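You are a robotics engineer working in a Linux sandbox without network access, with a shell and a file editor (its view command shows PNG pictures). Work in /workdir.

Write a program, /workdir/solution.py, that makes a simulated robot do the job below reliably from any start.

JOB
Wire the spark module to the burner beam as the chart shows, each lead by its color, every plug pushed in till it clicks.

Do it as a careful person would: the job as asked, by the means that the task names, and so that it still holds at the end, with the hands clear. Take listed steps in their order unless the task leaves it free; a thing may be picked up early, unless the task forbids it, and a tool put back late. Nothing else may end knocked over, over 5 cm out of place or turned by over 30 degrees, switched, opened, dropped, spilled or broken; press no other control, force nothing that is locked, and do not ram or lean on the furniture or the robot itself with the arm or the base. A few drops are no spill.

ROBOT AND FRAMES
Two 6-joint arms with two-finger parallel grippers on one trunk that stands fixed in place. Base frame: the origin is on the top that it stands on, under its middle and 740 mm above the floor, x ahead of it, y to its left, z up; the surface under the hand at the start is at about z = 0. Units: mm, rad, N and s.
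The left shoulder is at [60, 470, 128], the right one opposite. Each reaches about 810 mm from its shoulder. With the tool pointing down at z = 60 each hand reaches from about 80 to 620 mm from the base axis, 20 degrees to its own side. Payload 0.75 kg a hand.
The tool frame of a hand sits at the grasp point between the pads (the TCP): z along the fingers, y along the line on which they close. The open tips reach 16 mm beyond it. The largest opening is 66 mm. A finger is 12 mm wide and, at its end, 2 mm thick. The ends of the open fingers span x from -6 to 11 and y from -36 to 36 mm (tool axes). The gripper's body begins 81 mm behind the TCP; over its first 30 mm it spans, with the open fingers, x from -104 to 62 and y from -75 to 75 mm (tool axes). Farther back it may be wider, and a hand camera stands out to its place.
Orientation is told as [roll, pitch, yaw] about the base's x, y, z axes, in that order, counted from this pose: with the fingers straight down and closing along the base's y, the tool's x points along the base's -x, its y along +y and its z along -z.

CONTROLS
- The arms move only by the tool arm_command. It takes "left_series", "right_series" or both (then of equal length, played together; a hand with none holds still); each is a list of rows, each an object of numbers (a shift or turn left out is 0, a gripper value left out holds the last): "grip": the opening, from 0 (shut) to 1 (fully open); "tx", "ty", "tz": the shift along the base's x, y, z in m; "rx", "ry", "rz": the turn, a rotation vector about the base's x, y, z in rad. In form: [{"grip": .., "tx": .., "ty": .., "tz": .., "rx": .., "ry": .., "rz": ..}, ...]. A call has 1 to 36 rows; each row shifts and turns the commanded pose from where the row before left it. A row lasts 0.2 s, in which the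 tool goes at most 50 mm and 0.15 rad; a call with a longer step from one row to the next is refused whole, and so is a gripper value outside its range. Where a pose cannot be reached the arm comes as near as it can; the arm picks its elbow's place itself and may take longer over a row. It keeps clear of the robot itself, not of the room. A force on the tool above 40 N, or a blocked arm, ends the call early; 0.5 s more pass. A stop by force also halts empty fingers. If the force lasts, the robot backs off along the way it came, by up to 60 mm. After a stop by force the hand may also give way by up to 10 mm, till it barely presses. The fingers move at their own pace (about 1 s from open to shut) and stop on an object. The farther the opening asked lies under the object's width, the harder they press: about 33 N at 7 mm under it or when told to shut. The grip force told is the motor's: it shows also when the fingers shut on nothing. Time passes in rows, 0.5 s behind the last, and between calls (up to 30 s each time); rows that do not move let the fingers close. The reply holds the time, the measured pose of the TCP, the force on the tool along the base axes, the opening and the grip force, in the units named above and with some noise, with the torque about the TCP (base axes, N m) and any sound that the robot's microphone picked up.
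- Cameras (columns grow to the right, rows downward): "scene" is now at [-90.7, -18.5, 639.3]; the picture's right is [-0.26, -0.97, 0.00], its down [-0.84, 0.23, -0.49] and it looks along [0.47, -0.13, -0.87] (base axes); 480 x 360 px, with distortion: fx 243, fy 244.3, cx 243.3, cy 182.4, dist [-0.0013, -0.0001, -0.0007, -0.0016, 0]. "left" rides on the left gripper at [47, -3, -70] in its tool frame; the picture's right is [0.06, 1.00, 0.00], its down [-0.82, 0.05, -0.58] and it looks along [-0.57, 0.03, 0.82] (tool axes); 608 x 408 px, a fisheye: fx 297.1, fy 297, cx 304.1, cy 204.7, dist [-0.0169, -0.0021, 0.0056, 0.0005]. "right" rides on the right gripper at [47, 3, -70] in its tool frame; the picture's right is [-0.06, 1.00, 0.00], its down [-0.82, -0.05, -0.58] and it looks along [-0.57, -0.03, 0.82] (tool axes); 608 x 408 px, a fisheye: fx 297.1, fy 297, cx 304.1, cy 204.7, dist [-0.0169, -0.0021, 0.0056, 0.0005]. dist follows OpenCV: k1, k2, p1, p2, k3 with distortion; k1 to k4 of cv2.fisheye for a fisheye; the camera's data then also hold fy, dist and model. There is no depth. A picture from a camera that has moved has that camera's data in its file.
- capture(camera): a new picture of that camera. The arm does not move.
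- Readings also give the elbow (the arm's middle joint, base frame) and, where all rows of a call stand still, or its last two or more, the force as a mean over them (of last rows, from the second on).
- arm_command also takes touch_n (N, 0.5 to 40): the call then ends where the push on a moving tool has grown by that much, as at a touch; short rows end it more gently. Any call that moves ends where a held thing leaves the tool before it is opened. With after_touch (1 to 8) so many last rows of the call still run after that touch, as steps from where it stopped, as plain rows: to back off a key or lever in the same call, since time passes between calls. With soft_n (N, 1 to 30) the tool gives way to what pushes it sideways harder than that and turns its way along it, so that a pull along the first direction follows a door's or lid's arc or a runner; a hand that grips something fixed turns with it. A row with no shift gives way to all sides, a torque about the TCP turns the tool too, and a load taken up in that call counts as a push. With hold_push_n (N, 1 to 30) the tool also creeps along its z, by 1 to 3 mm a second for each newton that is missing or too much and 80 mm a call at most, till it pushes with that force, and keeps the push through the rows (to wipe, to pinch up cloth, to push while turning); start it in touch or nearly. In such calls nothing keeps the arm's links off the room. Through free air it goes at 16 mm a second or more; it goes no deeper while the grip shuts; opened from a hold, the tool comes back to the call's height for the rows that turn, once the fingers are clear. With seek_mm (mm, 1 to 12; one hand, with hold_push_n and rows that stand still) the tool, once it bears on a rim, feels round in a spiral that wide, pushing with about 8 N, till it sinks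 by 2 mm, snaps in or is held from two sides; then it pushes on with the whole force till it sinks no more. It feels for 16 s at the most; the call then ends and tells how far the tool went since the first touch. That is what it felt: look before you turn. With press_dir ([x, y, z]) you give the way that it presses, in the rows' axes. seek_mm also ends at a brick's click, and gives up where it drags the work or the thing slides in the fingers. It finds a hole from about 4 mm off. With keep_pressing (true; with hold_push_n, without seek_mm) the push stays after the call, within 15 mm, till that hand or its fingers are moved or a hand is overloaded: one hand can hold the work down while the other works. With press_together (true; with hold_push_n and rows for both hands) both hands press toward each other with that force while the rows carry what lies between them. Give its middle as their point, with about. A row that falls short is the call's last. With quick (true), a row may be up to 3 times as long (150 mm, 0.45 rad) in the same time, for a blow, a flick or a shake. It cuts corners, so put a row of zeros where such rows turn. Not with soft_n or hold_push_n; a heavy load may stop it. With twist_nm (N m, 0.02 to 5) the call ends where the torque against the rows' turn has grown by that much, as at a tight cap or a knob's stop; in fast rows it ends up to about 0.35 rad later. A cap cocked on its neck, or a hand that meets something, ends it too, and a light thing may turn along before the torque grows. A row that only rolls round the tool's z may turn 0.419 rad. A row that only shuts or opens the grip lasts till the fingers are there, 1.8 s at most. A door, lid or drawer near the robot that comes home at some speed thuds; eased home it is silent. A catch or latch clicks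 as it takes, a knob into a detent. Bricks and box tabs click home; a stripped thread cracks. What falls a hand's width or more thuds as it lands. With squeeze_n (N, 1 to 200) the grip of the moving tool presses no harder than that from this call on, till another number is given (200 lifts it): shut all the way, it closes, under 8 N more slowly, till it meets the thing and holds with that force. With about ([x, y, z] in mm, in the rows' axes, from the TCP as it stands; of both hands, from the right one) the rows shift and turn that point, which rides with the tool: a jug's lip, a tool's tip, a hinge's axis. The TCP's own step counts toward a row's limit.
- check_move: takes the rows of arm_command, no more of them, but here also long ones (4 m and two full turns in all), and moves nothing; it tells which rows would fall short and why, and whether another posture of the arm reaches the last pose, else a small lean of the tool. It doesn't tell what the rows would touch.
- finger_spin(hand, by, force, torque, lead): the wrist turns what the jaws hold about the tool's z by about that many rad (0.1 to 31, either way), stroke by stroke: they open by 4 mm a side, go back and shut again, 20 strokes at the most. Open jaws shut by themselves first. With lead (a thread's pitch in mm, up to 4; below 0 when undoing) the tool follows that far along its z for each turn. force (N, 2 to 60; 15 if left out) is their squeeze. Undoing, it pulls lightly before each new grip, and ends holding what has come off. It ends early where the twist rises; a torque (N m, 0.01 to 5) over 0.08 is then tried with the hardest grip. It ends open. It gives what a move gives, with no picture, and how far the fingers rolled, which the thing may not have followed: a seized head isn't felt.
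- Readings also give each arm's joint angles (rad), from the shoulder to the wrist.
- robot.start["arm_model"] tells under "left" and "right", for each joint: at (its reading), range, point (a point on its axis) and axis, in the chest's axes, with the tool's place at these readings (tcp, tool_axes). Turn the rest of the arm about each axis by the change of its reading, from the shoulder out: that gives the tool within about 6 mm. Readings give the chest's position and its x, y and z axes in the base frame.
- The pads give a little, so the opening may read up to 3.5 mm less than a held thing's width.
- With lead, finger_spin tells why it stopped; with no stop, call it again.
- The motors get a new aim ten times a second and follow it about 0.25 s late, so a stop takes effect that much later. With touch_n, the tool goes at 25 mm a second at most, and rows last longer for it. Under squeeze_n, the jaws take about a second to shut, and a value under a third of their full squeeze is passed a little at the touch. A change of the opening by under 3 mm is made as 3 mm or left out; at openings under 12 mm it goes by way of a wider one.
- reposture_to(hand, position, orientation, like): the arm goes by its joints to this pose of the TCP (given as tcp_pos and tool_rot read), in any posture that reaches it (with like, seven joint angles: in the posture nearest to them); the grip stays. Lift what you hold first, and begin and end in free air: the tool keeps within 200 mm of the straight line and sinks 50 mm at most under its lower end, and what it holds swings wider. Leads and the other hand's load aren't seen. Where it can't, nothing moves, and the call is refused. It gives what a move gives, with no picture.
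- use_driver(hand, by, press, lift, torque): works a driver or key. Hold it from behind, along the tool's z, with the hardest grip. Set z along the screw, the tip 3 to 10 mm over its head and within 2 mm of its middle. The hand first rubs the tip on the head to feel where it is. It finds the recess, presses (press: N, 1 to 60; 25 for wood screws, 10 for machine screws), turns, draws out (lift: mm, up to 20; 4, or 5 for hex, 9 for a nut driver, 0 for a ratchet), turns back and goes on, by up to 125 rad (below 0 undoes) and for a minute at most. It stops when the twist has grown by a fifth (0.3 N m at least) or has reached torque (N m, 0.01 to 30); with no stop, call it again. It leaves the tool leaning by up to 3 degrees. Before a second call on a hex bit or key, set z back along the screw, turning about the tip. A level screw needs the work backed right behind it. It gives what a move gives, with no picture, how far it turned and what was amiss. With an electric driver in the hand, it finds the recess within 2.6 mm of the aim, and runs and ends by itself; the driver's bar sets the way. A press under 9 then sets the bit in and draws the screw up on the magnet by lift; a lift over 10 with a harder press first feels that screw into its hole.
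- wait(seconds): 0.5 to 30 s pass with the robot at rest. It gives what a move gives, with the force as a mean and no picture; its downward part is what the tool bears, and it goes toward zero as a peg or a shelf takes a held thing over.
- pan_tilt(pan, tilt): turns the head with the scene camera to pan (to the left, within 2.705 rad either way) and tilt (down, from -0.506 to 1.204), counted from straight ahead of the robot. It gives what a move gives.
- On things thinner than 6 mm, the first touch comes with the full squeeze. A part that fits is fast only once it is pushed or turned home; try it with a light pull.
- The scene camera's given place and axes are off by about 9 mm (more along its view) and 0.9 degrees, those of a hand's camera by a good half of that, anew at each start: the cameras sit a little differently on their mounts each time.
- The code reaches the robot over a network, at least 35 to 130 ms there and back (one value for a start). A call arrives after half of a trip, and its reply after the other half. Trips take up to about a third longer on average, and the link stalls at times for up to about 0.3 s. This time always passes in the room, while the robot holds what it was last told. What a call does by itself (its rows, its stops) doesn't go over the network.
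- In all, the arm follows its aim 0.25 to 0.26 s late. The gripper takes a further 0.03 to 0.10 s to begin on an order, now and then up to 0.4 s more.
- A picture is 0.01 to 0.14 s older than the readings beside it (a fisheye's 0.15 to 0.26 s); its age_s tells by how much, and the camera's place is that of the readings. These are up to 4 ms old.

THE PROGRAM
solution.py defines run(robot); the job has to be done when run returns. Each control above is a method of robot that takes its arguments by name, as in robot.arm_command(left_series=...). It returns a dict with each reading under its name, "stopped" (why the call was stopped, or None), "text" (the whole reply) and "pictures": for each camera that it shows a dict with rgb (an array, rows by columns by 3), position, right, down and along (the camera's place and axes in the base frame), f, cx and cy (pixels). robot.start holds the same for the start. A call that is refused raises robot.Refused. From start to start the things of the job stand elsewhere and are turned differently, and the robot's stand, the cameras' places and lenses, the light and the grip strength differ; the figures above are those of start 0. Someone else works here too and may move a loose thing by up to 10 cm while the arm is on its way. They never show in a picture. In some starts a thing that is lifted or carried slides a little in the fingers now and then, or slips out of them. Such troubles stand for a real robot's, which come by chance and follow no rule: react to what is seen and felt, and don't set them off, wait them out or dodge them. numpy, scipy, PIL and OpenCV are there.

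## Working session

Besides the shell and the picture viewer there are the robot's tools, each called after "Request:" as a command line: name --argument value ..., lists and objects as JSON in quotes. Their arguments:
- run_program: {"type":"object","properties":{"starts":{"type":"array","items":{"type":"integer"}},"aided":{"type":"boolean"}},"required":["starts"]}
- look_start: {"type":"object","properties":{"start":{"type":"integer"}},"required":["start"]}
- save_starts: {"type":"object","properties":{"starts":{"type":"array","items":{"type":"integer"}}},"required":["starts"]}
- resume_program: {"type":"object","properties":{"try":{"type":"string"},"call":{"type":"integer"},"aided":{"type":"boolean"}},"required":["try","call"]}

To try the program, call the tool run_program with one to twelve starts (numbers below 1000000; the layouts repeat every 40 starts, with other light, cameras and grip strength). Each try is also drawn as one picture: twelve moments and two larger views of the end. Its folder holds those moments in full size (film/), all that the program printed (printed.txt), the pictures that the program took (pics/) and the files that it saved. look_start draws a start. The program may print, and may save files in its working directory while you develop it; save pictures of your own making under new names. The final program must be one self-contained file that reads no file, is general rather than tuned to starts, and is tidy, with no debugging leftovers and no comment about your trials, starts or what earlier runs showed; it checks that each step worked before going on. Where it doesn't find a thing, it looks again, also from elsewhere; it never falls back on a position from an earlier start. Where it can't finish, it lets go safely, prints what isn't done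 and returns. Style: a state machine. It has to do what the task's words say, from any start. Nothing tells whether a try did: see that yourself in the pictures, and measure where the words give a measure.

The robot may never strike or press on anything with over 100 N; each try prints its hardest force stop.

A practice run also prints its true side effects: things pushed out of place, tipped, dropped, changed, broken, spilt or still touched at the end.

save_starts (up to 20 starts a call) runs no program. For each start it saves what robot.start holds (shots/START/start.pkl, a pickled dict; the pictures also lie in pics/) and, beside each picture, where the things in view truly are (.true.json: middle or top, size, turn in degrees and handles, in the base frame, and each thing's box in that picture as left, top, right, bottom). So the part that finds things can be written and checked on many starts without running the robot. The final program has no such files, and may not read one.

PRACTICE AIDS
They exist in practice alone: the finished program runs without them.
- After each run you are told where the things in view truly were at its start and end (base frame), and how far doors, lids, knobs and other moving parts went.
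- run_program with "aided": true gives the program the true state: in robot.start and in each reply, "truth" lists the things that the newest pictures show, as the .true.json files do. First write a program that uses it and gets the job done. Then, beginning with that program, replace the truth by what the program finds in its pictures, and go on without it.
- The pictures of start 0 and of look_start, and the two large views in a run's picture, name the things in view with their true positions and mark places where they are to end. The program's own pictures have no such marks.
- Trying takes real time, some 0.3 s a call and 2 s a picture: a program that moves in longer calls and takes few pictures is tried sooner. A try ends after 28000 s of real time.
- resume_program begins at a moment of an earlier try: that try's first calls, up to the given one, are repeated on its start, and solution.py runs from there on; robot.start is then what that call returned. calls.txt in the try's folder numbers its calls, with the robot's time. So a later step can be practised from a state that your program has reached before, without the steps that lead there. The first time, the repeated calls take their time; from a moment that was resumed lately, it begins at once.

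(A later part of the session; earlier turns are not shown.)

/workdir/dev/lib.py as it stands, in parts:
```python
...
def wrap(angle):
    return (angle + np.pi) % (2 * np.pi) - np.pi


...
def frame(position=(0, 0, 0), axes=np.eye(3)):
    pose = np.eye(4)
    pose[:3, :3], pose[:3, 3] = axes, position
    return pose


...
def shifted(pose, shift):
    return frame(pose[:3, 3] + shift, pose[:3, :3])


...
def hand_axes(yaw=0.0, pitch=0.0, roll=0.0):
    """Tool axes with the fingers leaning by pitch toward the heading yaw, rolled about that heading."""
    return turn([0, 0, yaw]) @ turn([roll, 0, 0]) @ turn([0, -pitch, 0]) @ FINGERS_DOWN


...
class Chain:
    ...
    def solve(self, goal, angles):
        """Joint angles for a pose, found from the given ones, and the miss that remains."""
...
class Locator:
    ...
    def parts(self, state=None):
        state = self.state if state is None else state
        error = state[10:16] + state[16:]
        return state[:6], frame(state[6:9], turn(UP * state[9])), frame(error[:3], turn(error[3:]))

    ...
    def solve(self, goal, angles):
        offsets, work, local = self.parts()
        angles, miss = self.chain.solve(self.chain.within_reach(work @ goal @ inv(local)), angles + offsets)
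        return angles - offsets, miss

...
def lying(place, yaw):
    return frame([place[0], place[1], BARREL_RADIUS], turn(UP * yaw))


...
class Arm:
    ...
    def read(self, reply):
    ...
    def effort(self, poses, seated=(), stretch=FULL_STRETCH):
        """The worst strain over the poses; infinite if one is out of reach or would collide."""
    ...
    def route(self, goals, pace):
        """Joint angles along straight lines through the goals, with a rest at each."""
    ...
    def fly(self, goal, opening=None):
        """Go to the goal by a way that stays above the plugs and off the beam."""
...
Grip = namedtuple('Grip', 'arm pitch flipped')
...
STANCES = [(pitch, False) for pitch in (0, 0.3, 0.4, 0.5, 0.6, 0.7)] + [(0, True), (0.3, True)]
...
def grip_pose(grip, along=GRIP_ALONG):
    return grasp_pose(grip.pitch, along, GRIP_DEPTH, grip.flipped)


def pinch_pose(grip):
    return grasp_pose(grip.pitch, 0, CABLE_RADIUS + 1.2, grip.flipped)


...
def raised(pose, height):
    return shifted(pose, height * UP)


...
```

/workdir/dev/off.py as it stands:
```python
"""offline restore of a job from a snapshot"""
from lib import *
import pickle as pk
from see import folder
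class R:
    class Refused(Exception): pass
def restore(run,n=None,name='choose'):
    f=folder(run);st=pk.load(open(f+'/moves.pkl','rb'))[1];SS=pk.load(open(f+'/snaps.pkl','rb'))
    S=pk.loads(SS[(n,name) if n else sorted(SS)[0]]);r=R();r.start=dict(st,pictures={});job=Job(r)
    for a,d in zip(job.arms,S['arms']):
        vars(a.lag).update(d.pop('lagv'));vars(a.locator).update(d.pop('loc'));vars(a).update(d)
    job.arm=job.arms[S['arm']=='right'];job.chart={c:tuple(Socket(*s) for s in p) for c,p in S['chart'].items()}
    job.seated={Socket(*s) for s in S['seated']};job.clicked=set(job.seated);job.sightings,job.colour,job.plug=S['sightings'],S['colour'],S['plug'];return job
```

```bash
cd /workdir/dev; for s in 845 887 1013; do echo == $s; grep -n "does not click" -B26 -A10 ../runs/025_start$s/trace.txt | cut -c1-170; done
```

```text
== 845
150-     pin [-4.1 -0.1  0. ] held [ 4.8 -0.  11.6] vs first [ 0.4 -0.   0.6] [ 0.2 -0.9  0.4]
151-PUSH white #89 sim 166 real 444
152-   #90 r mv [   5.5 -255.    44.4] err [ 0.3 -0.5 -1.8] rot [-0.4  0.3 -0.2] F [-15.7  -4.7  -2.5] w 11.8 11.0 st 0.34
153-   #91 r mv [   7.8 -255.    44.4] err [ 0.6 -0.5 -2.2] rot [-0.  -0.2 -0.2] F [-15.5  -3.4  -1.7] w 11.8 11.0 st 0.37
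154-   #92 r mv [  10.4 -255.    44.4] err [-0.6 -0.4 -1.7] rot [-0.5  0.1 -0.3] F [-12.2  -1.4  -3.2] w 11.8 11.0 st 0.33
155-   #93 r mv [  11.8 -255.    44.4] err [-0.9 -0.5 -1.9] rot [-0.1  0.1 -0.2] F [-20.5  -5.3   1.3] w 11.8 11.0 st 0.35
156-   #94 r mv [  12.9 -255.    44.4] err [-1.8 -0.4 -1.7] rot [-0.2  0.3 -0.5] F [-19.7  -4.8   2. ] w 11.8 11.0 st 0.33
157-   #95 pic38 r marks 5 jump [-0.2  0.4 -0.2] cpu 0.9
158-     refit white [  11.9 -255.1   30.5] y-1.1 r2.4 d [-0.2 -0.2 -0.3] T[477.0, 0.0, 32.0] y0 r0 T[502.0, -255.0, 30.0] y1 r6
159-     pin [ 6.  -0.3 -2. ] held [ 4.9 -0.1 11.3] vs first [ 0.6 -0.1  0.4] [ 0.2 -0.7  0.4]
160-   #96 r mv [  12.7 -254.9   44.3] err [-0.8 -0.  -1.7] rot [-0.   0.2 -0.6] F [-21.8  -2.5   3.4] w 11.8 17.0 st 0.34
161-   #97 pic39 r marks 5 jump [-0.2  0.1 -0.1] cpu 0.9
162-     refit white [  13.  -255.    30.5] y-1.0 r2.6 d [-0.1 -0.1 -0.3] T[477.0, 0.0, 32.0] y0 r0 T[503.0, -255.0, 30.0] y1 r6
163-     pin [ 7.  -0.1 -1.8] held [ 4.9 -0.1 11.3] vs first [ 0.6 -0.1  0.3] [ 0.2 -0.7  0.3]
164-   #98 r mv [  13.7 -254.9   44.3] err [-1.5 -0.1 -1.7] rot [ 0.1  0.2 -0.6] F [-29.7  -3.9   1.5] w 11.8 23.0 st 0.34
165-   #99 pic40 r marks 5 jump [ 0.   0.1 -0.1] cpu 1.0
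166-     refit white [  13.4 -255.    30.5] y-1.1 r2.8 d [-0.2 -0.1 -0.3] T[477.0, 0.0, 32.0] y0 r0 T[504.0, -255.0, 30.0] y1 r6
167-     pin [ 7.4 -0.2 -1.8] held [ 5.  -0.  11.3] vs first [ 0.6 -0.   0.3] [ 0.2 -0.7  0.3]
168-   #100 r mv [  12.2 -254.9   42.5] err [ 0.5  0.6 -0.5] rot [-0.2 -0.1  0. ] F [-4.7 -2.3  0.5] w 11.8  st 0.34
169-   #101 pic41 r marks 5 jump [ 0.  -0.4  0.3] cpu 0.9
170-     refit white [  13.9 -254.9   30.4] y-1.1 r2.9 d [-0.2 -0.1 -0.3] T[477.0, 0.0, 32.0] y0 r0 T[504.0, -255.0, 30.0] y1 r6
171-     pin [ 7.9 -0.1 -1.9] held [ 5.  -0.1 11.2] vs first [ 0.6 -0.1  0.3] [ 0.2 -0.7  0.4]
172-   #102 r mv [  14.7 -255.    44.3] err [-1.8 -0.4 -1.4] rot [-0.1  0.3 -0.4] F [-31.7  -4.2   3.3] w 11.8 23.0 st 0.34
173-   #103 pic42 r marks 5 jump [-0.2  0.4 -0.3] cpu 0.9
174-     refit white [  13.9 -255.1   30.6] y-0.9 r2.7 d [-0.2 -0.2 -0.3] T[477.0, 0.0, 32.0] y0 r0 T[504.0, -255.0, 30.0] y1 r6
175-     pin [ 7.9 -0.2 -1.9] held [ 5.  -0.1 11.2] vs first [ 0.6 -0.1  0.2] [ 0.2 -0.7  0.4]
176:  TROUBLE the white plug does not click
177-RECOVER white #103 sim 186 real 491
178-   #104 r mv [ -50.9 -255.    42.6] err [ 0.2 -0.1  1.5] rot [-0.2 -0.7 -0.3] F [ 9.1  7.  -2.7] w 11.8  st 0.40
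179-   #105 r mv [-130.9 -255.    63.8] err [-0.4  0.1  0.2] rot [-0.1 -0.2 -0.3] F [1.1 1.2 5.5] w 11.8  st 0.22
180-   #106 r mv [-130.9 -255.    20.3] err [-0.3 -0.9 -0.4] rot [-0.1  0.1  0.3] F [-0.4  2.6  9.3] w 11.8  st 0.51
181-   #107 grip 24.0 -> 23.8
182-   #108 r mv [-130.9 -255.    68.8] err [-0.6  0.4  1.5] rot [ 0.1 -0.  -0.1] F [ 0.6 -1.6 -7.7] w 23.8  st 0.19
183-CHOOSE white #108 sim 198 real 503
184-LOCATE white #108 sim 198 real 503
185-   #109 r mv [-160.3 -255.1  180. ] err [ 0.3 -1.3 -2.3] rot [-0.  -0.   0.3] F [-9.  -5.9 -5.2] w 65.9  st 0.00
186-   #110 pic43 r marks 7 jump [0.2 0.4 0. ] cpu 1.1
== 887
79-     refit white [  -8.7 -253.4   33.3] y-0.0 r0.6 d [-0.  -0.1 -0.1] T[300.0, -108.0, 8.0] y69 r-5 T[430.0, -354.0, 33.0] y0 r2
80-     pin [-14.6   1.4   1. ] held [ 5.3 -0.1 10.8] vs first [ 0.2 -0.1 -0.2] [ 0.1 -2.7  0.1]
81-   #53 r mv [   1.8 -251.9   43.6] err [ 0.8 -0.1  0.6] rot [ 0.2  0.1 -0.2] F [-6.9 -3.2  1.5] w 11.5  st 0.15
82-   #54 pic24 r marks 1 jump [ 0.   0.1 -0.2] cpu 0.6
83-     refit white [   2.7 -254.9   32.2] y-0.1 r-0.0 d [-0.2 -0.1 -0.2] T[300.0, -108.0, 8.0] y69 r-5 T[442.0, -356.0, 31.0] y1 r3
84-     pin [-3.2 -0.2 -1. ] held [ 5.5 -0.1 11.2] vs first [ 0.5 -0.1  0.2] [ 0.  -0.5  0. ]
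85-PUSH white #54 sim 101 real 266
86-   #55 r mv [   6.4 -251.8   44. ] err [ 1.9 -0.3 -1.4] rot [ 0.   0.4 -0.5] F [-12.4  -4.3  -2.6] w 11.5 11.0 st 0.20
87-   #56 r mv [  10.2 -251.8   44. ] err [ 1.4 -0.6 -1.5] rot [-0.3  0.1  0.4] F [-11.3  -2.9  -2. ] w 11.5 11.0 st 0.22
88-   #57 r mv [  13.6 -251.8   44. ] err [-0.8 -0.3 -1.6] rot [-0.3  0.7 -0.3] F [-17.8  -3.4  -2.5] w 11.5 11.0 st 0.18
89-   #58 r mv [  14.6 -251.8   44. ] err [-0.6 -0.5 -1.4] rot [-0.2  0.5 -0.1] F [-20.8  -1.    0.8] w 11.5 17.0 st 0.20
90-   #59 pic25 r marks 0 jump [0. 0. 0.] cpu 0.3
91-     refit white [  14.1 -255.6   30.9] y-0.2 r0.8 d [-0.4 -0.2 -0.1] T[300.0, -108.0, 8.0] y69 r-5 T[454.0, -356.0, 30.0] y1 r4
92-     pin [ 8.3 -0.7 -1.5] held [ 5.6 -0.1 11. ] vs first [ 0.5 -0.1 -0. ] [ 0.1 -0.4  0.2]
93-   #60 r mv [  15.8 -251.8   43.9] err [-1.  -1.  -1.1] rot [-0.2  0.6 -0.2] F [-29.7  -2.3  -1.5] w 11.5 23.0 st 0.20
94-   #61 pic26 r marks 0 jump [0. 0. 0.] cpu 0.3
95-     refit white [  15. -256.   31.] y0.0 r0.8 d [-0.4 -0.2 -0.1] T[300.0, -108.0, 8.0] y69 r-5 T[454.0, -356.0, 31.0] y1 r4
96-     pin [ 9.2 -1.1 -1.4] held [ 5.6 -0.1 11. ] vs first [ 0.6 -0.1  0. ] [ 0.1 -0.4  0.2]
97-   #62 r mv [  14.8 -252.8   42.8] err [ 0.1  0.4 -0.3] rot [-0.   0.1  0.2] F [-5.1 -1.6 -0.5] w 11.5  st 0.20
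98-   #63 pic27 r marks 0 jump [0. 0. 0.] cpu 0.3
99-     refit white [  15.1 -255.7   30.7] y-0.1 r0.8 d [-0.4 -0.2 -0.1] T[300.0, -108.0, 8.0] y69 r-5 T[455.0, -356.0, 31.0] y1 r4
100-     pin [ 9.3 -0.7 -1.8] held [ 5.6 -0.2 11. ] vs first [ 0.5 -0.2  0. ] [ 0.2 -0.4  0.4]
101-   #64 r mv [  16.7 -251.8   43.9] err [-1.2 -0.8 -1.6] rot [-0.2  0.4 -0.3] F [-31.4  -3.5   3.6] w 11.5 23.0 st 0.21
102-   #65 pic28 r marks 0 jump [0. 0. 0.] cpu 0.4
103-     refit white [  15.7 -255.9   30.7] y-0.2 r0.8 d [-0.5 -0.2 -0.1] T[300.0, -108.0, 8.0] y69 r-5 T[455.0, -356.0, 31.0] y1 r4
104-     pin [ 9.8 -1.  -1.7] held [ 5.7 -0.2 10.9] vs first [ 0.6 -0.2 -0.1] [ 0.2 -0.4  0.3]
105:  TROUBLE the white plug does not click
106-RECOVER white #65 sim 115 real 292
107-   #66 r mv [ -50.1 -252.6   42.4] err [-0.4 -1.8  0.3] rot [-0.4 -0.3  0. ] F [ 8.7  3.8 -4.4] w 11.5  st 0.17
108-   #67 r mv [-130.2 -255.7   63.8] err [0.6 2.2 1.7] rot [0.1 0.3 0.4] F [-0.9  0.9  5.7] w 11.5  st 0.39
109-   #68 r mv [-130.2 -255.7   20.3] err [-0.3  0.9 -1. ] rot [ 0.2 -0.1  0.3] F [-3.3  1.   8.7] w 11.5  st 0.82
110-   #69 grip 24.0 -> 23.5
111-   #70 r mv [-130.2 -255.7   68.8] err [0.4 1.4 2. ] rot [ 0.2  0.2 -0.1] F [ 2.7  1.5 -7.6] w 23.7  st 0.34
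112-CHOOSE white #70 sim 126 real 305
113-LOCATE white #70 sim 126 real 305
114-   #71 r mv [-160.5 -133.5  180. ] err [-0.7 -1.5 -1. ] rot [-0.4 -0.1  0.1] F [-6.2 -5.9 -4.5] w 65.5  st 0.00
115-   #72 pic29 r marks 13 jump [-0.6 -0.1  0.1] cpu 1.7
== 1013
639-     gap yellow ('module', 'A') 2.2
640-RESEAT yellow #374 sim 714 real 1539
641-   #375 l mv [-16.4  68.   89. ] err [-0.2 -0.4  0.9] rot [-0.2 -0.1 -0.1] F [-9.9  9.6  0.4] w 23.1  st 0.00
642-   #376 l mv [-16.4  68.   61. ] err [ 0.6 -0.1  0.7] rot [-0.   0.1  0.3] F [ 1.1 -2.9  4.6] w 23.1  st 0.00
643-   #377 pic120 l marks 4 jump [ 0.4 -0.3 -0.4] cpu 0.8
644-     refit yellow [-14.9  67.8  31.9] y0.7 r-0.7 d [ 0.  -0.2 -0.1] T[507.0, 215.0, 32.0] y0 r0 T[474.0, 118.0, 32.0] y1 r1
645-   #378 l mv [-16.2  67.8  44. ] err [0.  0.5 0. ] rot [ 0.1  0.  -0. ] F [-1.6  2.1  3.5] w 23.1  st 0.00
646-   #379 pic121 l marks 2 jump [ 0.1 -0.2  0.2] cpu 0.6
647-     refit yellow [-15.1  68.2  31.8] y-0.4 r0.4 d [-0.2  0.4 -0.1] T[507.0, 215.0, 32.0] y0 r0 T[474.0, 118.0, 32.0] y0 r1
648-GRASP yellow #379 sim 720 real 1554
649-   #380 grip 0 -> 11.5
650-PUSH yellow #380 sim 723 real 1557
651-   #381 l mv [-13.9  68.   44.4] err [-1.8 -0.2 -0.1] rot [-0.1  0.5  0.3] F [-23.   13.4   1.2] w 11.5 11.0 st 0.00
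652-   #382 l mv [-13.9  68.   44.4] err [-1.6 -0.2 -0.1] rot [0.1 0.4 0.1] F [-25.7  12.9   3.9] w 11.5 11.0 st 0.00
653-   #383 l mv [-13.6  68.   44.4] err [-1.9 -0.4 -0. ] rot [0.  0.4 0.3] F [-30.8  14.4   1.9] w 11.5 17.0 st 0.00
654-   #384 pic122 l marks 2 jump [ 0.1  0.1 -0.5] cpu 0.5
655-     pin [12.  -0.2 -0.1] held [ 4.4  0.1 11.1] vs first [-0.5  0.1 -0.3] [ 0.2 -0.3  0.4]
656-   #385 l mv [-13.4  67.9  43.9] err [-1.9 -0.4  0.1] rot [0.1 0.4 0.2] F [-32.   12.3   2.8] w 11.5 23.0 st 0.00
657-   #386 pic123 l marks 2 jump [ 0.1  0.1 -0. ] cpu 0.5
658-     pin [12.1 -0.2 -0.1] held [ 4.4  0.1 11.2] vs first [-0.5  0.1 -0.3] [ 0.2 -0.4  0.3]
659-   #387 l mv [-15.2  67.5  44. ] err [-0.4  0.1 -0.2] rot [-0.1  0.1  0.2] F [-9.6  8.8  4.4] w 11.5  st 0.00
660-   #388 pic124 l marks 2 jump [ 0.  -0.2  0.1] cpu 0.5
661-     pin [11.5 -0.2 -0.2] held [ 4.5  0.1 11. ] vs first [-0.4  0.1 -0.4] [ 0.2 -0.3  0.3]
662-   #389 l mv [-13.7  67.9  43.9] err [-1.3 -0.5  0.2] rot [0.  0.5 0.4] F [-34.5  11.    5.4] w 11.5 23.0 st 0.00
663-   #390 pic125 l marks 2 jump [ 0.1  0.1 -0.1] cpu 0.5
664-     pin [12.2 -0.1 -0.2] held [ 4.5  0.1 11. ] vs first [-0.4  0.1 -0.5] [ 0.1 -0.   0.1]
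665:  TROUBLE the yellow plug does not click
666-RECOVER yellow #390 sim 734 real 1580
667-   #391 l mv [-50.9  67.5  44. ] err [-0.5  0.2 -1.6] rot [ 0.1 -0.1  0.1] F [  9.6 -11.4  -2.5] w 11.5  st 0.00
668-   #392 l mv [-131.1   67.5   63.3] err [-1.6 -1.  -1.5] rot [ 0.   0.2 -0.1] F [ 1.2 -3.3  4.7] w 11.5  st 0.00
669-   #393 l mv [-131.1   67.5   19.8] err [0.8 0.4 1.5] rot [ 0.  -0.1  0.1] F [ 1.1 -4.2  5.8] w 11.5  st 0.00
670-   #394 grip 24.0 -> 23.2
671-   #395 l mv [-131.1   67.5   68.3] err [-0.1  0.2  0.4] rot [-0.4  0.1 -0.3] F [ 0.2  1.4 -6.7] w 23.6  st 0.00
672-CHOOSE yellow #395 sim 743 real 1596
673-LOCATE yellow #395 sim 743 real 1596
674-   #396 l mv [-160.3   67.6  180. ] err [ 0.1  0.  -1.9] rot [0.6 0.1 0.2] F [-8.1 11.4 -6.6] w 66.0  st 0.00
675-   #397 pic126 l marks 6 jump [ 0.4 -0.1 -0.1] cpu 0.7
```

```bash
cd /workdir/dev; sed -n 556,640p ../runs/025_start1013/trace.txt | cut -c1-170; sed -n 715,746p ../runs/025_start1013/trace.txt | cut -c1-170; sed -n 928,957p ../runs/025_start1013/trace.txt | cut -c1-170
```

```text
GRASP yellow #323 sim 638 real 1375
   #324 grip 0 -> 11.8
ALIGN yellow #324 sim 640 real 1380
   #325 l mv [-32.3 165.   49. ] err [ 0.5 -1.3  2.2] rot [-0.3 -0.3 -0.1] F [-10.    6.2   0.2] w 11.8  st 0.00
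   #326 pic105 l marks 5 jump [-0.2 -0.4 -0.1] cpu 0.7
     pin [-39.2  -1.5   9.3] held [ 4.6  0.2 10.5] vs first [-0.4  0.2  0.4] [-0.1 -2.8 -0.3]
   #327 l mv [ -6.3 164.8  43.2] err [-0.2  0.3 -0.3] rot [ 0.  -0.1 -0.1] F [-12.4   8.    2.1] w 11.8  st 0.00
   #328 pic106 l marks 4 jump [ 0.2 -0.3 -0.1] cpu 0.8
     pin [-14.   -0.1  -0.3] held [ 4.6  0.1 10.3] vs first [-0.3  0.1  0.3] [-0.1 -2.6 -0.2]
   #329 l mv [  3.8 164.9  43.1] err [-0.1 -0.6 -0.3] rot [ 0.   0.1 -0.3] F [-12.1   8.   -1.4] w 11.7  st 0.00
   #330 pic107 l marks 4 jump [-0.3 -0.  -0.3] cpu 0.8
     pin [-4.4 -0.7 -1. ] held [ 4.6  0.1 10.3] vs first [-0.4  0.1  0.3] [-0.1 -2.  -0.2]
PUSH yellow #330 sim 648 real 1419
   #331 l mv [  8.6 164.9  43.1] err [1.4 0.5 0.5] rot [ 0.1 -0.  -0.3] F [-16.9   5.1  -1.2] w 11.5 11.0 st 0.00
   #332 l mv [ 12.  164.9  43.1] err [2.1 0.2 0.7] rot [-0.1 -0.   0.1] F [-14.6   4.5  -1.6] w 11.5 11.0 st 0.00
   #333 l mv [ 16.1 164.9  43.1] err [-0.  -0.   0.5] rot [-0.   0.2  0.3] F [-15.6   3.3   2.1] w 11.5 11.0 st 0.00
   #334 l mv [ 18.1 164.9  43.1] err [-1.6 -0.   0.6] rot [0.1 0.4 0.3] F [-20.9   6.    1.6] w 11.5 11.0 st 0.00
     HEARD snap
   #335 l mv [ 18.4 164.9  43.1] err [1.3 0.4 0.6] rot [-0.3 -0.   0.2] F [-26.7   7.7  -0.4] w 11.5 17.0 st 0.00
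   #336 l mv [ 21.7 164.9  43.1] err [-2.3  0.5  0.7] rot [0.  0.5 0.2] F [-28.5  11.    2.3] w 11.5 10.0 st 0.00
RELEASE yellow #336 sim 658 real 1432
   #337 l mv [ 19.5 165.4  43.8] err [0. 0. 0.] rot [-0.  0. -0.] F [-9.6  5.  -0.3] w 11.5  st 0.00
   #338 grip 23.0 -> 22.3
   #339 l mv [  4.4 166.   88.7] err [-0.2  0.4 -0.2] rot [-0.  -0.1  0.5] F [13.1 -7.8 -1.5] w 22.6  st 0.00
CHECK yellow #339 sim 662 real 1436
   #340 l mv [ -3.4 165.   94.1] err [0.3 2.3 0.3] rot [0.1 0.2 0.1] F [-9.9  6.7  0. ] w 66.0  st 0.00
   #341 pic108 l marks 3 jump [-0.1 -0.5 -0.1] cpu 0.6
     refit yellow [ 17.9 164.9  32.1] y0.1 r-2.5 d [-1.4 -0.1  0.1] T[507.0, 215.0, 32.0] y0 r0 T[295.0, -93.0, 7.0] y259 r0
     gap yellow ('beam', '2') 1.4
CHOOSE yellow #341 sim 664 real 1440
LOCATE yellow #341 sim 664 real 1440
   #342 l mv [-179.5  346.7  227.9] err [0.5 0.3 2.1] rot [-0.3 -0.5 -0. ] F [-0.5 -0.6 -7.7] w 66.0  st 0.00
   #343 r mv [-240.1 -295.9  180. ] err [-0.4  1.1 -0.3] rot [-0.1 -0.1  0.1] F [-5.4 -8.  -3. ] w 66.0  st 0.00
   #344 pic109 r marks 4 jump [-0.1 -0.3 -0.2] cpu 0.5
     found yellow ['0.93 [-191.5 -137.4    4.8] y-106.7 r20.7'] T[507.0, 215.0, 32.0] y0 r0 T[295.0, -93.0, 7.0] y259 r0
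PLAN yellow #344 sim 670 real 1447
   errand left 0.5 False [-191.5 -137.4    4.8] y-106.7 r0.0 -> ('module', 'A') [-12.8  68.   32. ] y0.0 r0.0 roll 0.00
REACH yellow #344 sim 670 real 1447
   #345 r mv [-171.9 -439.5  230.1] err [-0.5 -0.3 -1.1] rot [0.  0.  0.2] F [-8.9 -2.4 -7. ] w 66.0  st 0.00
   #346 l mv [-191.1 -136.    71.8] err [-1.3  0.8 -2.1] rot [0.2 0.1 0.2] F [-9.7 17.  -1.4] w 43.9  st 0.00
   #347 pic110 l marks 0 jump [0. 0. 0.] cpu 0.1
     found yellow ['1.10 [-192.3 -143.1    5.4] y-101.3 r-3.1'] T[507.0, 215.0, 32.0] y0 r0 T[295.0, -93.0, 7.0] y259 r0
   #348 l mv [-192.2 -142.4   34.4] err [ 1.2 -0.6 -0.1] rot [ 0.1 -0.1 -0.4] F [-7.4 15.8  0.9] w 27.0  st 0.03
   #349 pic111 l marks 0 jump [0. 0. 0.] cpu 0.1
     refit yellow [-192.3 -142.9    5.2] y-101.2 r-1.8 d [-0.2 -0.  -0.2] T[507.0, 215.0, 32.0] y0 r0 T[295.0, -93.0, 7.0] y259 r0
   #350 l mv [-192.1 -141.8   17.2] err [-0.1  0.3 -0.3] rot [0.  0.2 0.2] F [ 3.6 -6.6  9. ] w 26.6  st 0.00
   #351 pic112 l marks 0 jump [0. 0. 0.] cpu 0.1
     refit yellow [-192.4 -142.5    5.1] y-101.1 r-1.1 d [-0.4 -0.2 -0.1] T[507.0, 215.0, 32.0] y0 r0 T[295.0, -93.0, 7.0] y259 r0
GRASP yellow #351 sim 681 real 1460
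   #352 grip 0 -> 11.5
ALIGN yellow #352 sim 683 real 1461
   #353 l mv [-67.4  68.   49.9] err [-0.7  0.3 -2.1] rot [ 0.1 -0.1 -0. ] F [ 1.6 -4.   5. ] w 11.5  st 0.00
   #354 pic113 l marks 2 jump [-0.1 -0.8  0.8] cpu 0.5
     pin [-40.6  -0.8   4.6] held [ 4.4  0.1 11.4] vs first [-0.1  0.1  0.4] [ 0.3 -0.2  0.5]
   #355 l mv [-41.6  67.9  44.1] err [-0.8 -0.2  0.1] rot [-0.1  0.  -0.1] F [-9.3 11.   1.2] w 11.5  st 0.00
   #356 pic114 l marks 1 jump [-0.   0.4 -0.5] cpu 0.4
     pin [-15.    0.4  -0.4] held [ 4.5  0.1 11.2] vs first [-0.   0.1  0.2] [ 0.1 -0.1  0.2]
   #357 l mv [-31.5  67.9  44. ] err [-0.4 -1.   0.8] rot [0.1 0.1 0.1] F [-9.1 11.6 -1. ] w 11.5  st 0.00
   #358 pic115 l marks 2 jump [ 0.4 -0.3 -0.2] cpu 0.5
     pin [-4.1 -1.1  0.3] held [ 4.6  0.2 11.2] vs first [0.  0.2 0.2] [0.  0.3 0.1]
PUSH yellow #358 sim 693 real 1487
   #359 l mv [-26.5  67.8  44.1] err [2.6 0.3 0.1] rot [-0.1  0.1 -0.3] F [-15.6   9.6  -1.5] w 11.5 11.0 st 0.00
   #360 l mv [-21.9  67.8  44.1] err [1.6 0.  0.1] rot [-0.   0.1 -0.1] F [-13.5   5.8  -0.5] w 11.5 11.0 st 0.00
   #361 l mv [-18.3  67.8  44.1] err [ 0.  -0.2  0.2] rot [-0.   0.3  0.1] F [-21.6  11.8  -0.1] w 11.5 11.0 st 0.00
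   #362 l mv [-16.4  67.8  44.1] err [-1.1 -0.  -0. ] rot [-0.2  0.3  0. ] F [-18.7   6.5   3.7] w 11.5 11.0 st 0.00
   #363 l mv [-15.6  67.8  44.1] err [-1.   0.   0.2] rot [-0.   0.2 -0.2] F [-21.9   7.4   0.3] w 11.5 17.0 st 0.00
   #364 pic116 l marks 2 jump [ 0.3  0.1 -0.2] cpu 0.5
     pin [11.1  0.2 -0.3] held [ 4.6  0.2 11.2] vs first [0.1 0.2 0.2] [-0.1  0.6 -0.1]
   #365 l mv [-14.4  67.8  44.1] err [-1.1 -0.1  0. ] rot [-0.1  0.5  0.2] F [-34.3  12.    3.1] w 11.5 23.0 st 0.00
   #366 pic117 l marks 2 jump [-0.   0.1 -0. ] cpu 0.5
     pin [12.   0.2 -0.3] held [ 4.6  0.3 11.4] vs first [0.  0.3 0.4] [-0.2  0.4 -0.4]
   #367 l mv [-15.5  67.8  44.1] err [ 0.1  0.3 -0.2] rot [ 0.1  0.2 -0.1] F [-10.3   8.8   0. ] w 11.5  st 0.00
   #368 pic118 l marks 2 jump [-0.1 -0.2  0.2] cpu 0.5
     pin [11.9  0.2 -0.4] held [ 4.6  0.2 11.3] vs first [0.1 0.2 0.3] [-0.2  0.6 -0.3]
     STOPPED stopped in row 4 (left hand): the force on the tool passed its limit at 40 N (the readings are from after the stop); the commanded pose is now the measured o
RELEASE yellow #369 sim 708 real 1526
   #370 l mv [-15.5  67.7  44. ] err [-0.1  0.   0.1] rot [0.  0.  0.1] F [ 1.1 -2.1  1.1] w 11.5  st 0.00
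   #371 grip 23.0 -> 22.1
   #372 l mv [-29.1  70.4  88.5] err [-1.2  1.7 -3.4] rot [ 0.3  0.1 -0. ] F [  9.9 -11.2  -2. ] w 22.6  st 0.00
CHECK yellow #372 sim 712 real 1533
   #373 l mv [-35.4  68.   94.1] err [ 0.9 -0.3 -0.6] rot [ 0.1  0.2 -0.1] F [-9.6 12.1 -2.8] w 65.8  st 0.00
   #374 pic119 l marks 5 jump [-0.5  0.   0.6] cpu 0.8
     refit yellow [-14.9  67.8  31.8] y0.6 r-1.5 d [-2.2 -0.2 -0.2] T[507.0, 215.0, 32.0] y0 r0 T[474.0, 118.0, 32.0] y1 r1
     gap yellow ('module', 'A') 2.2
RESEAT yellow #374 sim 714 real 1539
   #421 l mv [-154.6   84.6   21.3] err [-0.7 -0.4 -0.7] rot [-0.2  0.1 -0.2] F [ 0.9 -1.   4.5] w 27.0  st 0.11
   #422 pic134 l marks 3 jump [-0.1 -0.1  0.2] cpu 0.5
     refit yellow [-155.8   85.7    9.8] y-50.7 r-1.1 d [-0.2 -0.2  0.3] T[507.0, 215.0, 32.0] y0 r0 T[333.0, 135.0, 10.0] y-51 r-1
GRASP yellow #422 sim 784 real 1644
   #423 grip 0 -> 11.5
ALIGN yellow #423 sim 786 real 1645
   #424 l mv [-65.   68.   49.1] err [0.2 0.7 0.3] rot [ 0.1 -0.2  0.2] F [ 2.  -2.1  4.6] w 11.5  st 0.00
   #425 pic135 l marks 1 jump [ 0.  -0.4  0.1] cpu 0.3
     pin [-37.9   0.4   8. ] held [2.4 0.1 9.9] vs first [-2.   0.1 -0.3] [ 0.1 -1.3  0.4]
   #426 l mv [-40.6  67.9  42.2] err [-0.4  0.2 -0.2] rot [-0.   0.1 -0.1] F [-9.9 11.5 -0.8] w 11.5  st 0.00
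   #427 pic136 l marks 1 jump [-0.1 -0.1 -0.3] cpu 0.4
     pin [-14.7   0.1  -0.3] held [2.6 0.1 9.6] vs first [-1.8  0.1 -0.6] [ 0.1 -1.2  0.3]
   #428 l mv [-30.4  67.9  42. ] err [-0.8  0.2  0.4] rot [-0.1  0.1 -0.1] F [-10.7  12.2  -0.4] w 11.5  st 0.00
   #429 pic137 l marks 0 jump [0. 0. 0.] cpu 0.1
     pin [-4.9  0.2  0.4] held [2.7 0.1 9.5] vs first [-1.8  0.1 -0.7] [ 0.1 -1.2  0.2]
PUSH yellow #429 sim 794 real 1660
   #430 l mv [-25.3  67.9  41.9] err [3.2 0.2 0.3] rot [-0.1 -0.  -0.2] F [-12.9   6.   -0.9] w 11.5 11.0 st 0.00
   #431 l mv [-20.1  67.9  41.9] err [2.2 0.2 0.1] rot [-0.   0.2 -0.3] F [-19.5  10.2  -2.9] w 11.5 11.0 st 0.00
   #432 l mv [-15.9  67.9  41.9] err [-0.9  0.   0.3] rot [ 0.4  0.5 -0.3] F [-19.8   9.7   0.2] w 11.5 11.0 st 0.00
     HEARD snap
   #433 l mv [-14.9  67.9  41.9] err [ 2.  -0.2  0.2] rot [-0.1  0.  -0.1] F [-21.8   6.6   0.6] w 11.5 17.0 st 0.00
   #434 l mv [-10.9  67.9  41.9] err [-1.8 -0.2  0.3] rot [ 0.3  0.7 -0.1] F [-26.8  16.    0.6] w 11.5 10.0 st 0.00
RELEASE yellow #434 sim 802 real 1670
   #435 l mv [-12.7  67.7  42.2] err [ 0.1  0.2 -0. ] rot [ 0.3  0.3 -0.1] F [-16.9  15.3  -0.1] w 11.5  st 0.00
   #436 grip 23.0 -> 22.3
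   #437 l mv [-28.2  67.   86.1] err [-0.5 -0.4 -3.1] rot [ 0.1  0.1 -0.3] F [ 11.3 -10.8  -1.1] w 22.6  st 0.00
CHECK yellow #437 sim 806 real 1676
   #438 l mv [-35.4  68.   94.1] err [ 0.1 -0.3  1.8] rot [-0.1 -0.   0. ] F [-10.1  11.2  -1.7] w 66.0  st 0.00
   #439 pic138 l marks 4 jump [-0.4  0.4  0.1] cpu 0.8
     refit yellow [-13.   68.2  31.9] y0.1 r-0.4 d [-0.2  0.2 -0.1] T[507.0, 215.0, 32.0] y0 r0 T[476.0, 118.0, 32.0] y0 r-1
     gap yellow ('module', 'A') 0.2
CHOOSE yellow #439 sim 808 real 1679
     gap red ('beam', '1') -0.3
CHOOSE white #542 sim 1016 real 1917
CHECK white #542 sim 1016 real 1917
   #543 l mv [ -3.4 165.   94.1] err [ 0.2 -0.9  1.1] rot [-0.  -0.1 -0.3] F [-11.6   8.5  -1.4] w 66.0  st 0.00
   #544 pic169 l marks 2 jump [-0.1 -0.2  0.1] cpu 0.4
     refit yellow [ 17.8 165.   32. ] y0.1 r-2.3 d [-1.5 -0.  -0. ] T[507.0, 215.0, 32.0] y0 r0 T[476.0, 118.0, 32.0] y0 r0
     gap yellow ('beam', '2') 1.5
RESEAT yellow #544 sim 1019 real 1920
   #545 l mv [ 16.3 165.   89. ] err [ 0.5 -0.6  1. ] rot [ 0.1 -0.   0.1] F [-11.    8.    0.5] w 22.8  st 0.00
   #546 l mv [ 16.3 165.   61. ] err [ 1.   1.1 -0.6] rot [-0.1  0.1  0.3] F [ 2.9 -2.8  4.9] w 22.8  st 0.00
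   #547 pic170 l marks 2 jump [ 0.  -0.4 -0. ] cpu 0.5
     refit yellow [ 17.2 164.9  32.6] y0.1 r-2.2 d [-0.6 -0.1  0.6] T[507.0, 215.0, 32.0] y0 r0 T[476.0, 118.0, 32.0] y0 r0
   #548 l mv [ 16.2 164.9  44.6] err [0.1 0.3 0.8] rot [-0.  -0.1 -0.3] F [-9.3  6.5  1.5] w 22.8  st 0.00
   #549 pic171 l marks 1 jump [-0.  -0.  -0.3] cpu 0.3
     refit yellow [ 16.8 164.9  32.9] y-0.1 r-2.1 d [-0.4 -0.   0.3] T[507.0, 215.0, 32.0] y0 r0 T[476.0, 118.0, 32.0] y0 r0
GRASP yellow #549 sim 1025 real 1926
   #550 grip 0 -> 11.7
PUSH yellow #550 sim 1027 real 1927
   #551 l mv [ 18.3 165.   44.2] err [-0.6 -0.  -0. ] rot [-0.   0.   0.5] F [-9.3 -4.2 10.6] w 11.5 11.0 st 0.01
   #552 l mv [ 19.7 165.   44.2] err [-1.9 -0.1  0.3] rot [-0.   0.5  0.3] F [-24.5   7.4   4.4] w 11.5 11.0 st 0.00
RELEASE yellow #552 sim 1030 real 1929
   #553 l mv [ 17.8 164.9  44.5] err [0.2 0.1 0.1] rot [ 0.   0.2 -0.1] F [-10.6   7.8  -0.5] w 11.5  st 0.00
   #554 grip 23.0 -> 22.6
   #555 l mv [  4.4 165.1  90. ] err [-1.   0.7 -0.6] rot [0.  0.1 0.1] F [11.1 -8.1 -2.1] w 22.6  st 0.00
CHECK yellow #555 sim 1034 real 1932
   #556 l mv [ -3.4 165.   94.1] err [-0.   0.2 -0.2] rot [ 0.1 -0.   0.1] F [-10.4   7.9  -1.5] w 65.8  st 0.00
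   #557 pic172 l marks 3 jump [-0.2 -0.3  0. ] cpu 0.6
     refit yellow [ 19.2 165.   32. ] y0.1 r-2.4 d [-0. -0. -0.] T[509.0, 215.0, 32.0] y0 r1 T[476.0, 118.0, 32.0] y0 r0
     gap yellow ('beam', '2') 0.0
CHOOSE yellow #557 sim 1036 real 1934
```

```bash
cd /workdir/dev; cat > dg.py <<'E'
import re,glob,sys,numpy as np
rows=[]
for f in sorted(glob.glob('../runs/02[0-9]_start*/trace.txt')):
    L=open(f).read().split('\n');pin=None;hx=None;hx0=None;dep=None;snapd=None;steps=[]
    for l in L:
        m=re.search(r'mv \[\s*(\S+)\s+(\S+)\s+(\S+)\s*\] err \[\s*(\S+)\s+(\S+)\s+(\S+?)\s*\]',l)
        if m: hx=float(m[1])+float(m[4]);ez=float(m[6]);ey=float(m[5])
        m=re.search(r'jump \[\s*(\S+)',l)
        if m and hx is not None: hx+=float(m[1])
        m=re.search(r'pin \[\s*(\S+)',l)
        if m: pin=float(m[1]);hx0=hx
        if l.startswith('RESEAT'): pin=None
        if l.startswith('RELEASE'): dep=None if pin is None else pin+hx-hx0;e=(ey,ez)
        m=re.search(r'gap .* (\S+)$',l)
        if m and dep is not None:
            rows.append((dep,float(m[1]),*e,f.split('/')[2]));dep=None
a=np.array([r[:4] for r in rows]);print(len(a))
for lo,hi in ((0,11),(11,11.5),(11.5,12),(12,12.5),(12.5,13),(13,13.5),(13.5,14),(14,15),(15,20)):
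    s=(a[:,0]>=lo)&(a[:,0]<hi);print(lo,hi,s.sum(),np.round(np.percentile(a[s,1],[5,50,95,100]),1) if s.any() else '')
print(np.histogram(a[:,1],[-2,-1,-.5,0,.2,.4,.6,.8,1,1.4,2,3,10]))
for r in rows:
    if r[1]>0.15: print('%.1f %.1f %.1f %.1f %s'%r)
E
python dg.py
```

```text
603
0 11 0 
11 11.5 0 
11.5 12 2 [1.4 1.8 2.2 2.2]
12 12.5 2 [0.  0.4 0.9 0.9]
12.5 13 7 [-0.4 -0.1  0.3  0.4]
13 13.5 51 [-0.5 -0.2  0.1  0.3]
13.5 14 210 [-0.8 -0.4 -0.1  0.2]
14 15 327 [-0.9 -0.5 -0.2  0. ]
15 20 4 [-0.8 -0.6 -0.6 -0.6]
(array([  3, 219, 351,  23,   3,   1,   0,   1,   0,   1,   1,   0]), array([-2. , -1. , -0.5,  0. ,  0.2,  0.4,  0.6,  0.8,  1. ,  1.4,  2. ,
        3. , 10. ]))
12.6 0.4 0.7 -0.4 023_start378
13.2 0.3 0.3 -0.1 024_start378
11.6 1.4 0.5 0.7 025_start1013
11.9 2.2 0.3 -0.2 025_start1013
13.6 0.2 -0.2 0.3 025_start1013
12.4 0.9 0.1 0.8 025_start761
13.2 0.2 -0.1 0.2 025_start887
```

```bash
cd /workdir/dev; grep -c "cannot reach" ../runs/02*/trace.txt | grep -v ":0"; for r in 025_start1013 023_start543 022_start327; do echo == $r; grep -n "cannot reach" -B9 ../runs/$r/trace.txt | cut -c1-190; done; python -c "
from off import *
j=restore('25_887');print(j.arms[1].chain.limits, j.arms[1].chain.axes[0], j.arms[0].chain.axes[0])"
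```

```text
../runs/022_start327/trace.txt:1
../runs/023_start543/trace.txt:1
../runs/025_start1013/trace.txt:1
../runs/025_start887/trace.txt:38
== 025_start1013
767-     cable white [-52.2 142.5   2. ] y-145.6 r0.0 d [ 0.  -1.3  0. ]
768-   #450 l mv [-52.7 142.2  20.2] err [ 1.  -0.3 -0.3] rot [ 0.1 -0.   0.3] F [ 2.5 -2.5  3.9] w 18.0  st 0.00
769-   #451 l mv [-52.7 142.2  18.2] err [ 0.   0.3 -0.6] rot [-0.2 -0.  -0.2] F [ 10.6 -10.2  -2.6] w 18.0  st 0.00
770-   #452 l mv [-52.7 142.2  16.7] err [0.  0.2 1.1] rot [ 0.2 -0.1 -0.1] F [-10.    9.6  -0.1] w 18.0  st 0.00
771-   #453 l mv [-52.7 142.2  15.2] err [0.2 0.1 2.4] rot [ 0.  -0.3  0.2] F [ 2.7 -3.2 12.7] w 17.6  st 0.00
772-   #454 l mv [-52.4 142.2  17.6] err [-0.1 -0.   0.1] rot [-0.1  0.2 -0. ] F [ 0.9 -1.   0.6] w 17.6  st 0.00
773-   #455 grip 0 -> 2.7
774-   #456 pic143 l marks 0 jump [0. 0. 0.] cpu 0.1
775-   #457 l mv [-51.8 141.1 298.2] err [-0.3 -0.5 -1.1] rot [ 0.2  0.2 -0.1] F [-15.3  14.4 -14.6] w 2.5  st 0.80
776:  TROUBLE the left arm cannot reach there
== 023_start543
644-   #375 l mv [-359.   316.8   71.6] err [-0.3 -3.4  2.6] rot [-0.2  0.   0.1] F [ 0.7 -8.3 -3. ] w 44.0  st 0.00
645-   #376 pic120 l marks 0 jump [0. 0. 0.] cpu 0.0
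646-     found green ['1.00 [-366.7  302.9    6.1] y-9.5 r-0.6', '0.93 [-358.3  316.9    6.4] y1.6 r-1.1'] T[132.0, 267.0, 7.0] y2 r0 T[123.0, 253.0, 6.0] y-10 r0
647-UNCOVER green #376 sim 714 real 1555
648-   #377 grip 44.0 -> 44.0
649-   #378 l mv [-359.4  313.9   80. ] err [-0.6  0.1  0.6] rot [-0.2 -0.  -0. ] F [ 1.3 -2.5 -6.4] w 44.0  st 0.00
650-   #379 l mv [-413.2  315.7  130. ] err [ 0.8  0.6 -1.5] rot [ 0.  -0.1  0. ] F [-0.9 -2.  -5.2] w 66.0  st 0.00
651-   #380 pic121 l marks 0 jump [0. 0. 0.] cpu 0.0
652-     found green ['1.18 [-366.6  302.7    5.1] y-9.2 r-3.2', '1.11 [-357.5  316.8    4.4] y1.3 r-1.5'] T[132.0, 267.0, 7.0] y2 r0 T[123.0, 253.0, 6.0] y-10 r0
653:  TROUBLE the left arm cannot reach there
== 022_start327
473-   #264 r mv [ -50.5 -218.8   69.2] err [-0.1  0.9 -0.1] rot [-0.1  0.4 -0. ] F [-7.1 -4.3  1.1] w 43.7  st 0.46
474-   #265 pic89 r marks 5 jump [-0.5  0.2  0.6] cpu 0.9
475-     found yellow ['1.20 [ -49.7 -300.2    6.3] y0.0 r-0.2', '1.05 [ -51.1 -219.8    6.8] y0.7 r-1.0'] T[388.0, -320.0, 7.0] y1 r0 T[389.0, -400.0, 7.0] y1 r0
476-UNCOVER yellow #265 sim 577 real 1642
477-   #266 grip 43.7 -> 43.7 sq 0.0
478-   #267 r mv [ -50.3 -217.3   80. ] err [-0.5  0.7  0.9] rot [ 0.3 -0.3  0.2] F [ 1.7  1.6 -5.7] w 43.7  st 0.40
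479-   #268 r mv [-106.  -220.3  130. ] err [-0.6 -0.5 -1. ] rot [-0.2  0.5 -0.3] F [-7.5 -3.3 -3.5] w 65.7  st 0.00
480-   #269 pic90 r marks 5 jump [0.4 0.2 0.4] cpu 1.1
481-     found yellow ['0.93 [ -48.2 -219.7    3.6] y0.0 r-11.1'] T[388.0, -320.0, 7.0] y1 r0 T[389.0, -400.0, 7.0] y1 r0
482:  TROUBLE the right arm cannot reach there
[[-3.1  3.1]
 [-1.8  1.2]
 [ 0.   3.1]
 [-3.1  3.1]
 [-1.8  2.2]
 [-3.1  3.1]] [0. 0. 1.] [ 0.  0. -1.]
```

```bash
cd /workdir/dev; cp -r ../src src_025; cat > rt.py <<'E'
import sys
from off import *
j=restore('25_887');rng=np.random.default_rng(int(sys.argv[1]) if len(sys.argv)>1 else 0)
def rand(arm):
    while True:
        k=rng.integers(3)
        spot=lying((rng.uniform(-400,-30),rng.uniform(-450,650)),rng.uniform(-np.pi,np.pi))
        if k==0: p=frame([spot[0,3],spot[1,3],rng.uniform(130,220)],hand_axes(pitch=rng.choice([0,-0.3]),roll=rng.choice([0,0,0.3,-0.3])));c=[p]
        elif k==1:
            pitch,fl=STANCES[rng.integers(len(STANCES))];q=spot@grip_pose(Grip(arm,pitch,fl));c=[q,shifted(q,[-25,0,50])];p=raised(q,55)
        else:
            q=spot@pinch_pose(Grip(arm,rng.choice([0.2,0.55]),rng.integers(2)));c=[q,raised(q,45)];p=raised(q,45)
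        if arm.effort(c)<np.inf and arm.effort([p])<np.inf: return k,p
def seed(arm,pose):
    b=arm.locator.parts()[1]@pose;sw=np.arctan2(*(b[:2,3]-arm.chain.points[0,:2])[::-1]);tw=wrap(np.arctan2(-b[0,1],b[1,1])-sw);s=arm.chain.axes[0,2]
    return arm.locator.solve(pose,np.array([s*sw,0.7,1.3,0,1.1,-s*tw]))[0]
bad=0;N=500;odd=0
for i in range(N):
    arm=j.arms[i%2];k0,a=rand(arm);k1,b=rand(arm);arm.angles=seed(arm,a);res={}
    arm.move=lambda *g,opening=None:res.update(p=arm.route(g,42.))
    try:
        arm.fly(b)
        if np.abs(res['p'][-1]-seed(arm,b)).max()>0.1: odd+=1;print('odd',arm.side,k0,k1,np.round(arm.angles,1),np.round(res['p'][-1],1),np.round(seed(arm,b),1))
    except Trouble:
        bad+=1
        if bad<25: print(arm.side,k0,k1,np.round((arm.locator.parts()[1]@a)[:3,3]),np.round((arm.locator.parts()[1]@b)[:3,3]),np.round(arm.angles,1),np.round(seed(arm,b),1))
print(bad,odd,N)
E
python rt.py
```

```text
right 0 1 [ 241. -449.  137.] [195. -84.  73.] [ 0.1 -0.3  2.2  0.1  1.5  0.1] [ 1.2  0.4  1.5  0.2  1.4 -2.6]
left 1 1 [362. 105.  74.] [355. 422.  74.] [ 1.   0.8  0.8 -0.2  1.9  2.8] [ 0.1  0.1  2.   0.1  1.3 -2.6]
right 2 1 [323. -30.  66.] [386. -48.  73.] [ 1.   0.8  0.9  0.1  1.6 -2.9] [ 1.   0.6  1.2 -0.3  1.2  1.4]
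left 2 1 [341. 442.  66.] [246. 221.  74.] [ 0.2 -0.1  2.2 -0.3  1.   2. ] [ 0.8  0.1  2.   0.1  1.3 -2.6]
right 2 1 [222. -69.  66.] [ 125. -214.   74.] [ 1.1  0.7  1.2  0.2  1.7 -2.7] [ 1.7 -0.2  2.5 -0.6  0.8  1.7]
left 1 2 [298. 152.  74.] [208. 220.  66.] [ 0.8  0.3  1.7  0.2  1.3 -2.2] [ 1.2 -0.   2.2 -0.3  1.   1.9]
right 0 1 [ 237. -320.  199.] [  66. -212.   74.] [ 0.4 -0.3  2.1  0.4  1.6  0.3] [ 1.5  0.1  2.1  0.1  1.3 -2.9]
left 0 1 [348. 242. 211.] [181. 294.  74.] [0.6 0.2 1.4 0.1 1.8 0.6] [ 0.9  0.   2.2  0.1  1.4 -2.9]
left 1 2 [192.  84.  72.] [342. 456.  66.] [ 1.2  0.3  1.7 -0.   1.1 -2.7] [ 0.2  0.2  1.9 -0.2  1.5  2.9]
right 1 1 [ 273. -129.   73.] [ 232. -227.   74.] [ 0.9  0.3  1.8  0.3  1.1 -1.8] [ 1.1  0.1  2.  -0.2  1.3  2.6]
right 2 1 [ 368. -504.   66.] [ 329. -507.   73.] [-0.4  0.1  2.2  0.6  1.1 -2.1] [-0.   0.   2.1 -0.1  1.2  2.7]
left 2 1 [304.  16.  66.] [305.  98.  74.] [ 1.   0.4  1.7  0.5  0.7 -0.9] [ 1.   0.6  1.3 -0.1  1.6  2.8]
left 0 1 [318. 481. 137.] [108. 255.  74.] [-0.  -0.3  2.2 -0.   1.3 -0. ] [ 1.1 -0.2  2.4  0.3  1.1 -2.1]
left 0 1 [273. 368. 182.] [ 57. 187.  72.] [ 0.5 -0.4  2.1 -0.   1.4  0.5] [ 1.6 -0.1  2.2 -0.   1.  -2. ]
left 0 2 [142. 199. 155.] [365. 159.  66.] [ 1.3 -0.   1.9 -0.1  1.6  1.4] [ 0.7  0.7  1.2  0.2  1.8 -2.6]
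right 0 2 [ 375. -351.  147.] [278. -54.  66.] [0.3 0.2 1.7 0.1 1.6 0.3] [ 1.   0.5  1.3  0.2  1.3 -2.2]
right 1 2 [ 301. -522.   73.] [ 369. -507.   66.] [-0.4 -0.2  2.4  0.4  0.9 -1.7] [-0.   0.1  2.1 -0.1  1.1  2.4]
left 2 0 [235. 125.  66.] [256. -67. 175.] [ 0.9  0.5  1.5  0.3  1.6 -2.5] [1.1 0.8 0.6 0.4 1.6 1.1]
right 2 2 [166. -41.  66.] [221.  61.  66.] [ 1.4  0.8  1.  -0.1  1.8  2.9] [ 1.2  0.7  1.   0.2  1.3 -1.1]
left 2 2 [294. 121.  66.] [378. 412.  66.] [ 1.   0.2  1.9 -0.   0.9 -0.1] [ 0.3  0.1  2.  -0.2  1.2  2.7]
right 2 1 [ 332. -511.   66.] [325.  61.  73.] [-0.  -0.1  2.2 -0.2  1.   2.2] [ 1.1  0.7  1.  -0.   1.1  0.1]
left 1 2 [298. 106.  72.] [300. 438.  66.] [ 1.   0.4  1.6 -0.   1.2 -1.9] [ 0.3 -0.2  2.4 -0.3  1.   1.6]
left 2 1 [319. 512.  66.] [185. 169.  74.] [-0.  -0.2  2.3 -0.3  1.   1.6] [ 1.   0.2  1.9  0.3  1.4 -2.4]
right 2 2 [ 388. -542.   66.] [ 194. -133.   66.] [-0.1  0.1  2.1 -0.2  0.9  1.6] [ 1.   0.4  1.7  0.4  1.4 -2.5]
60 0 500
```

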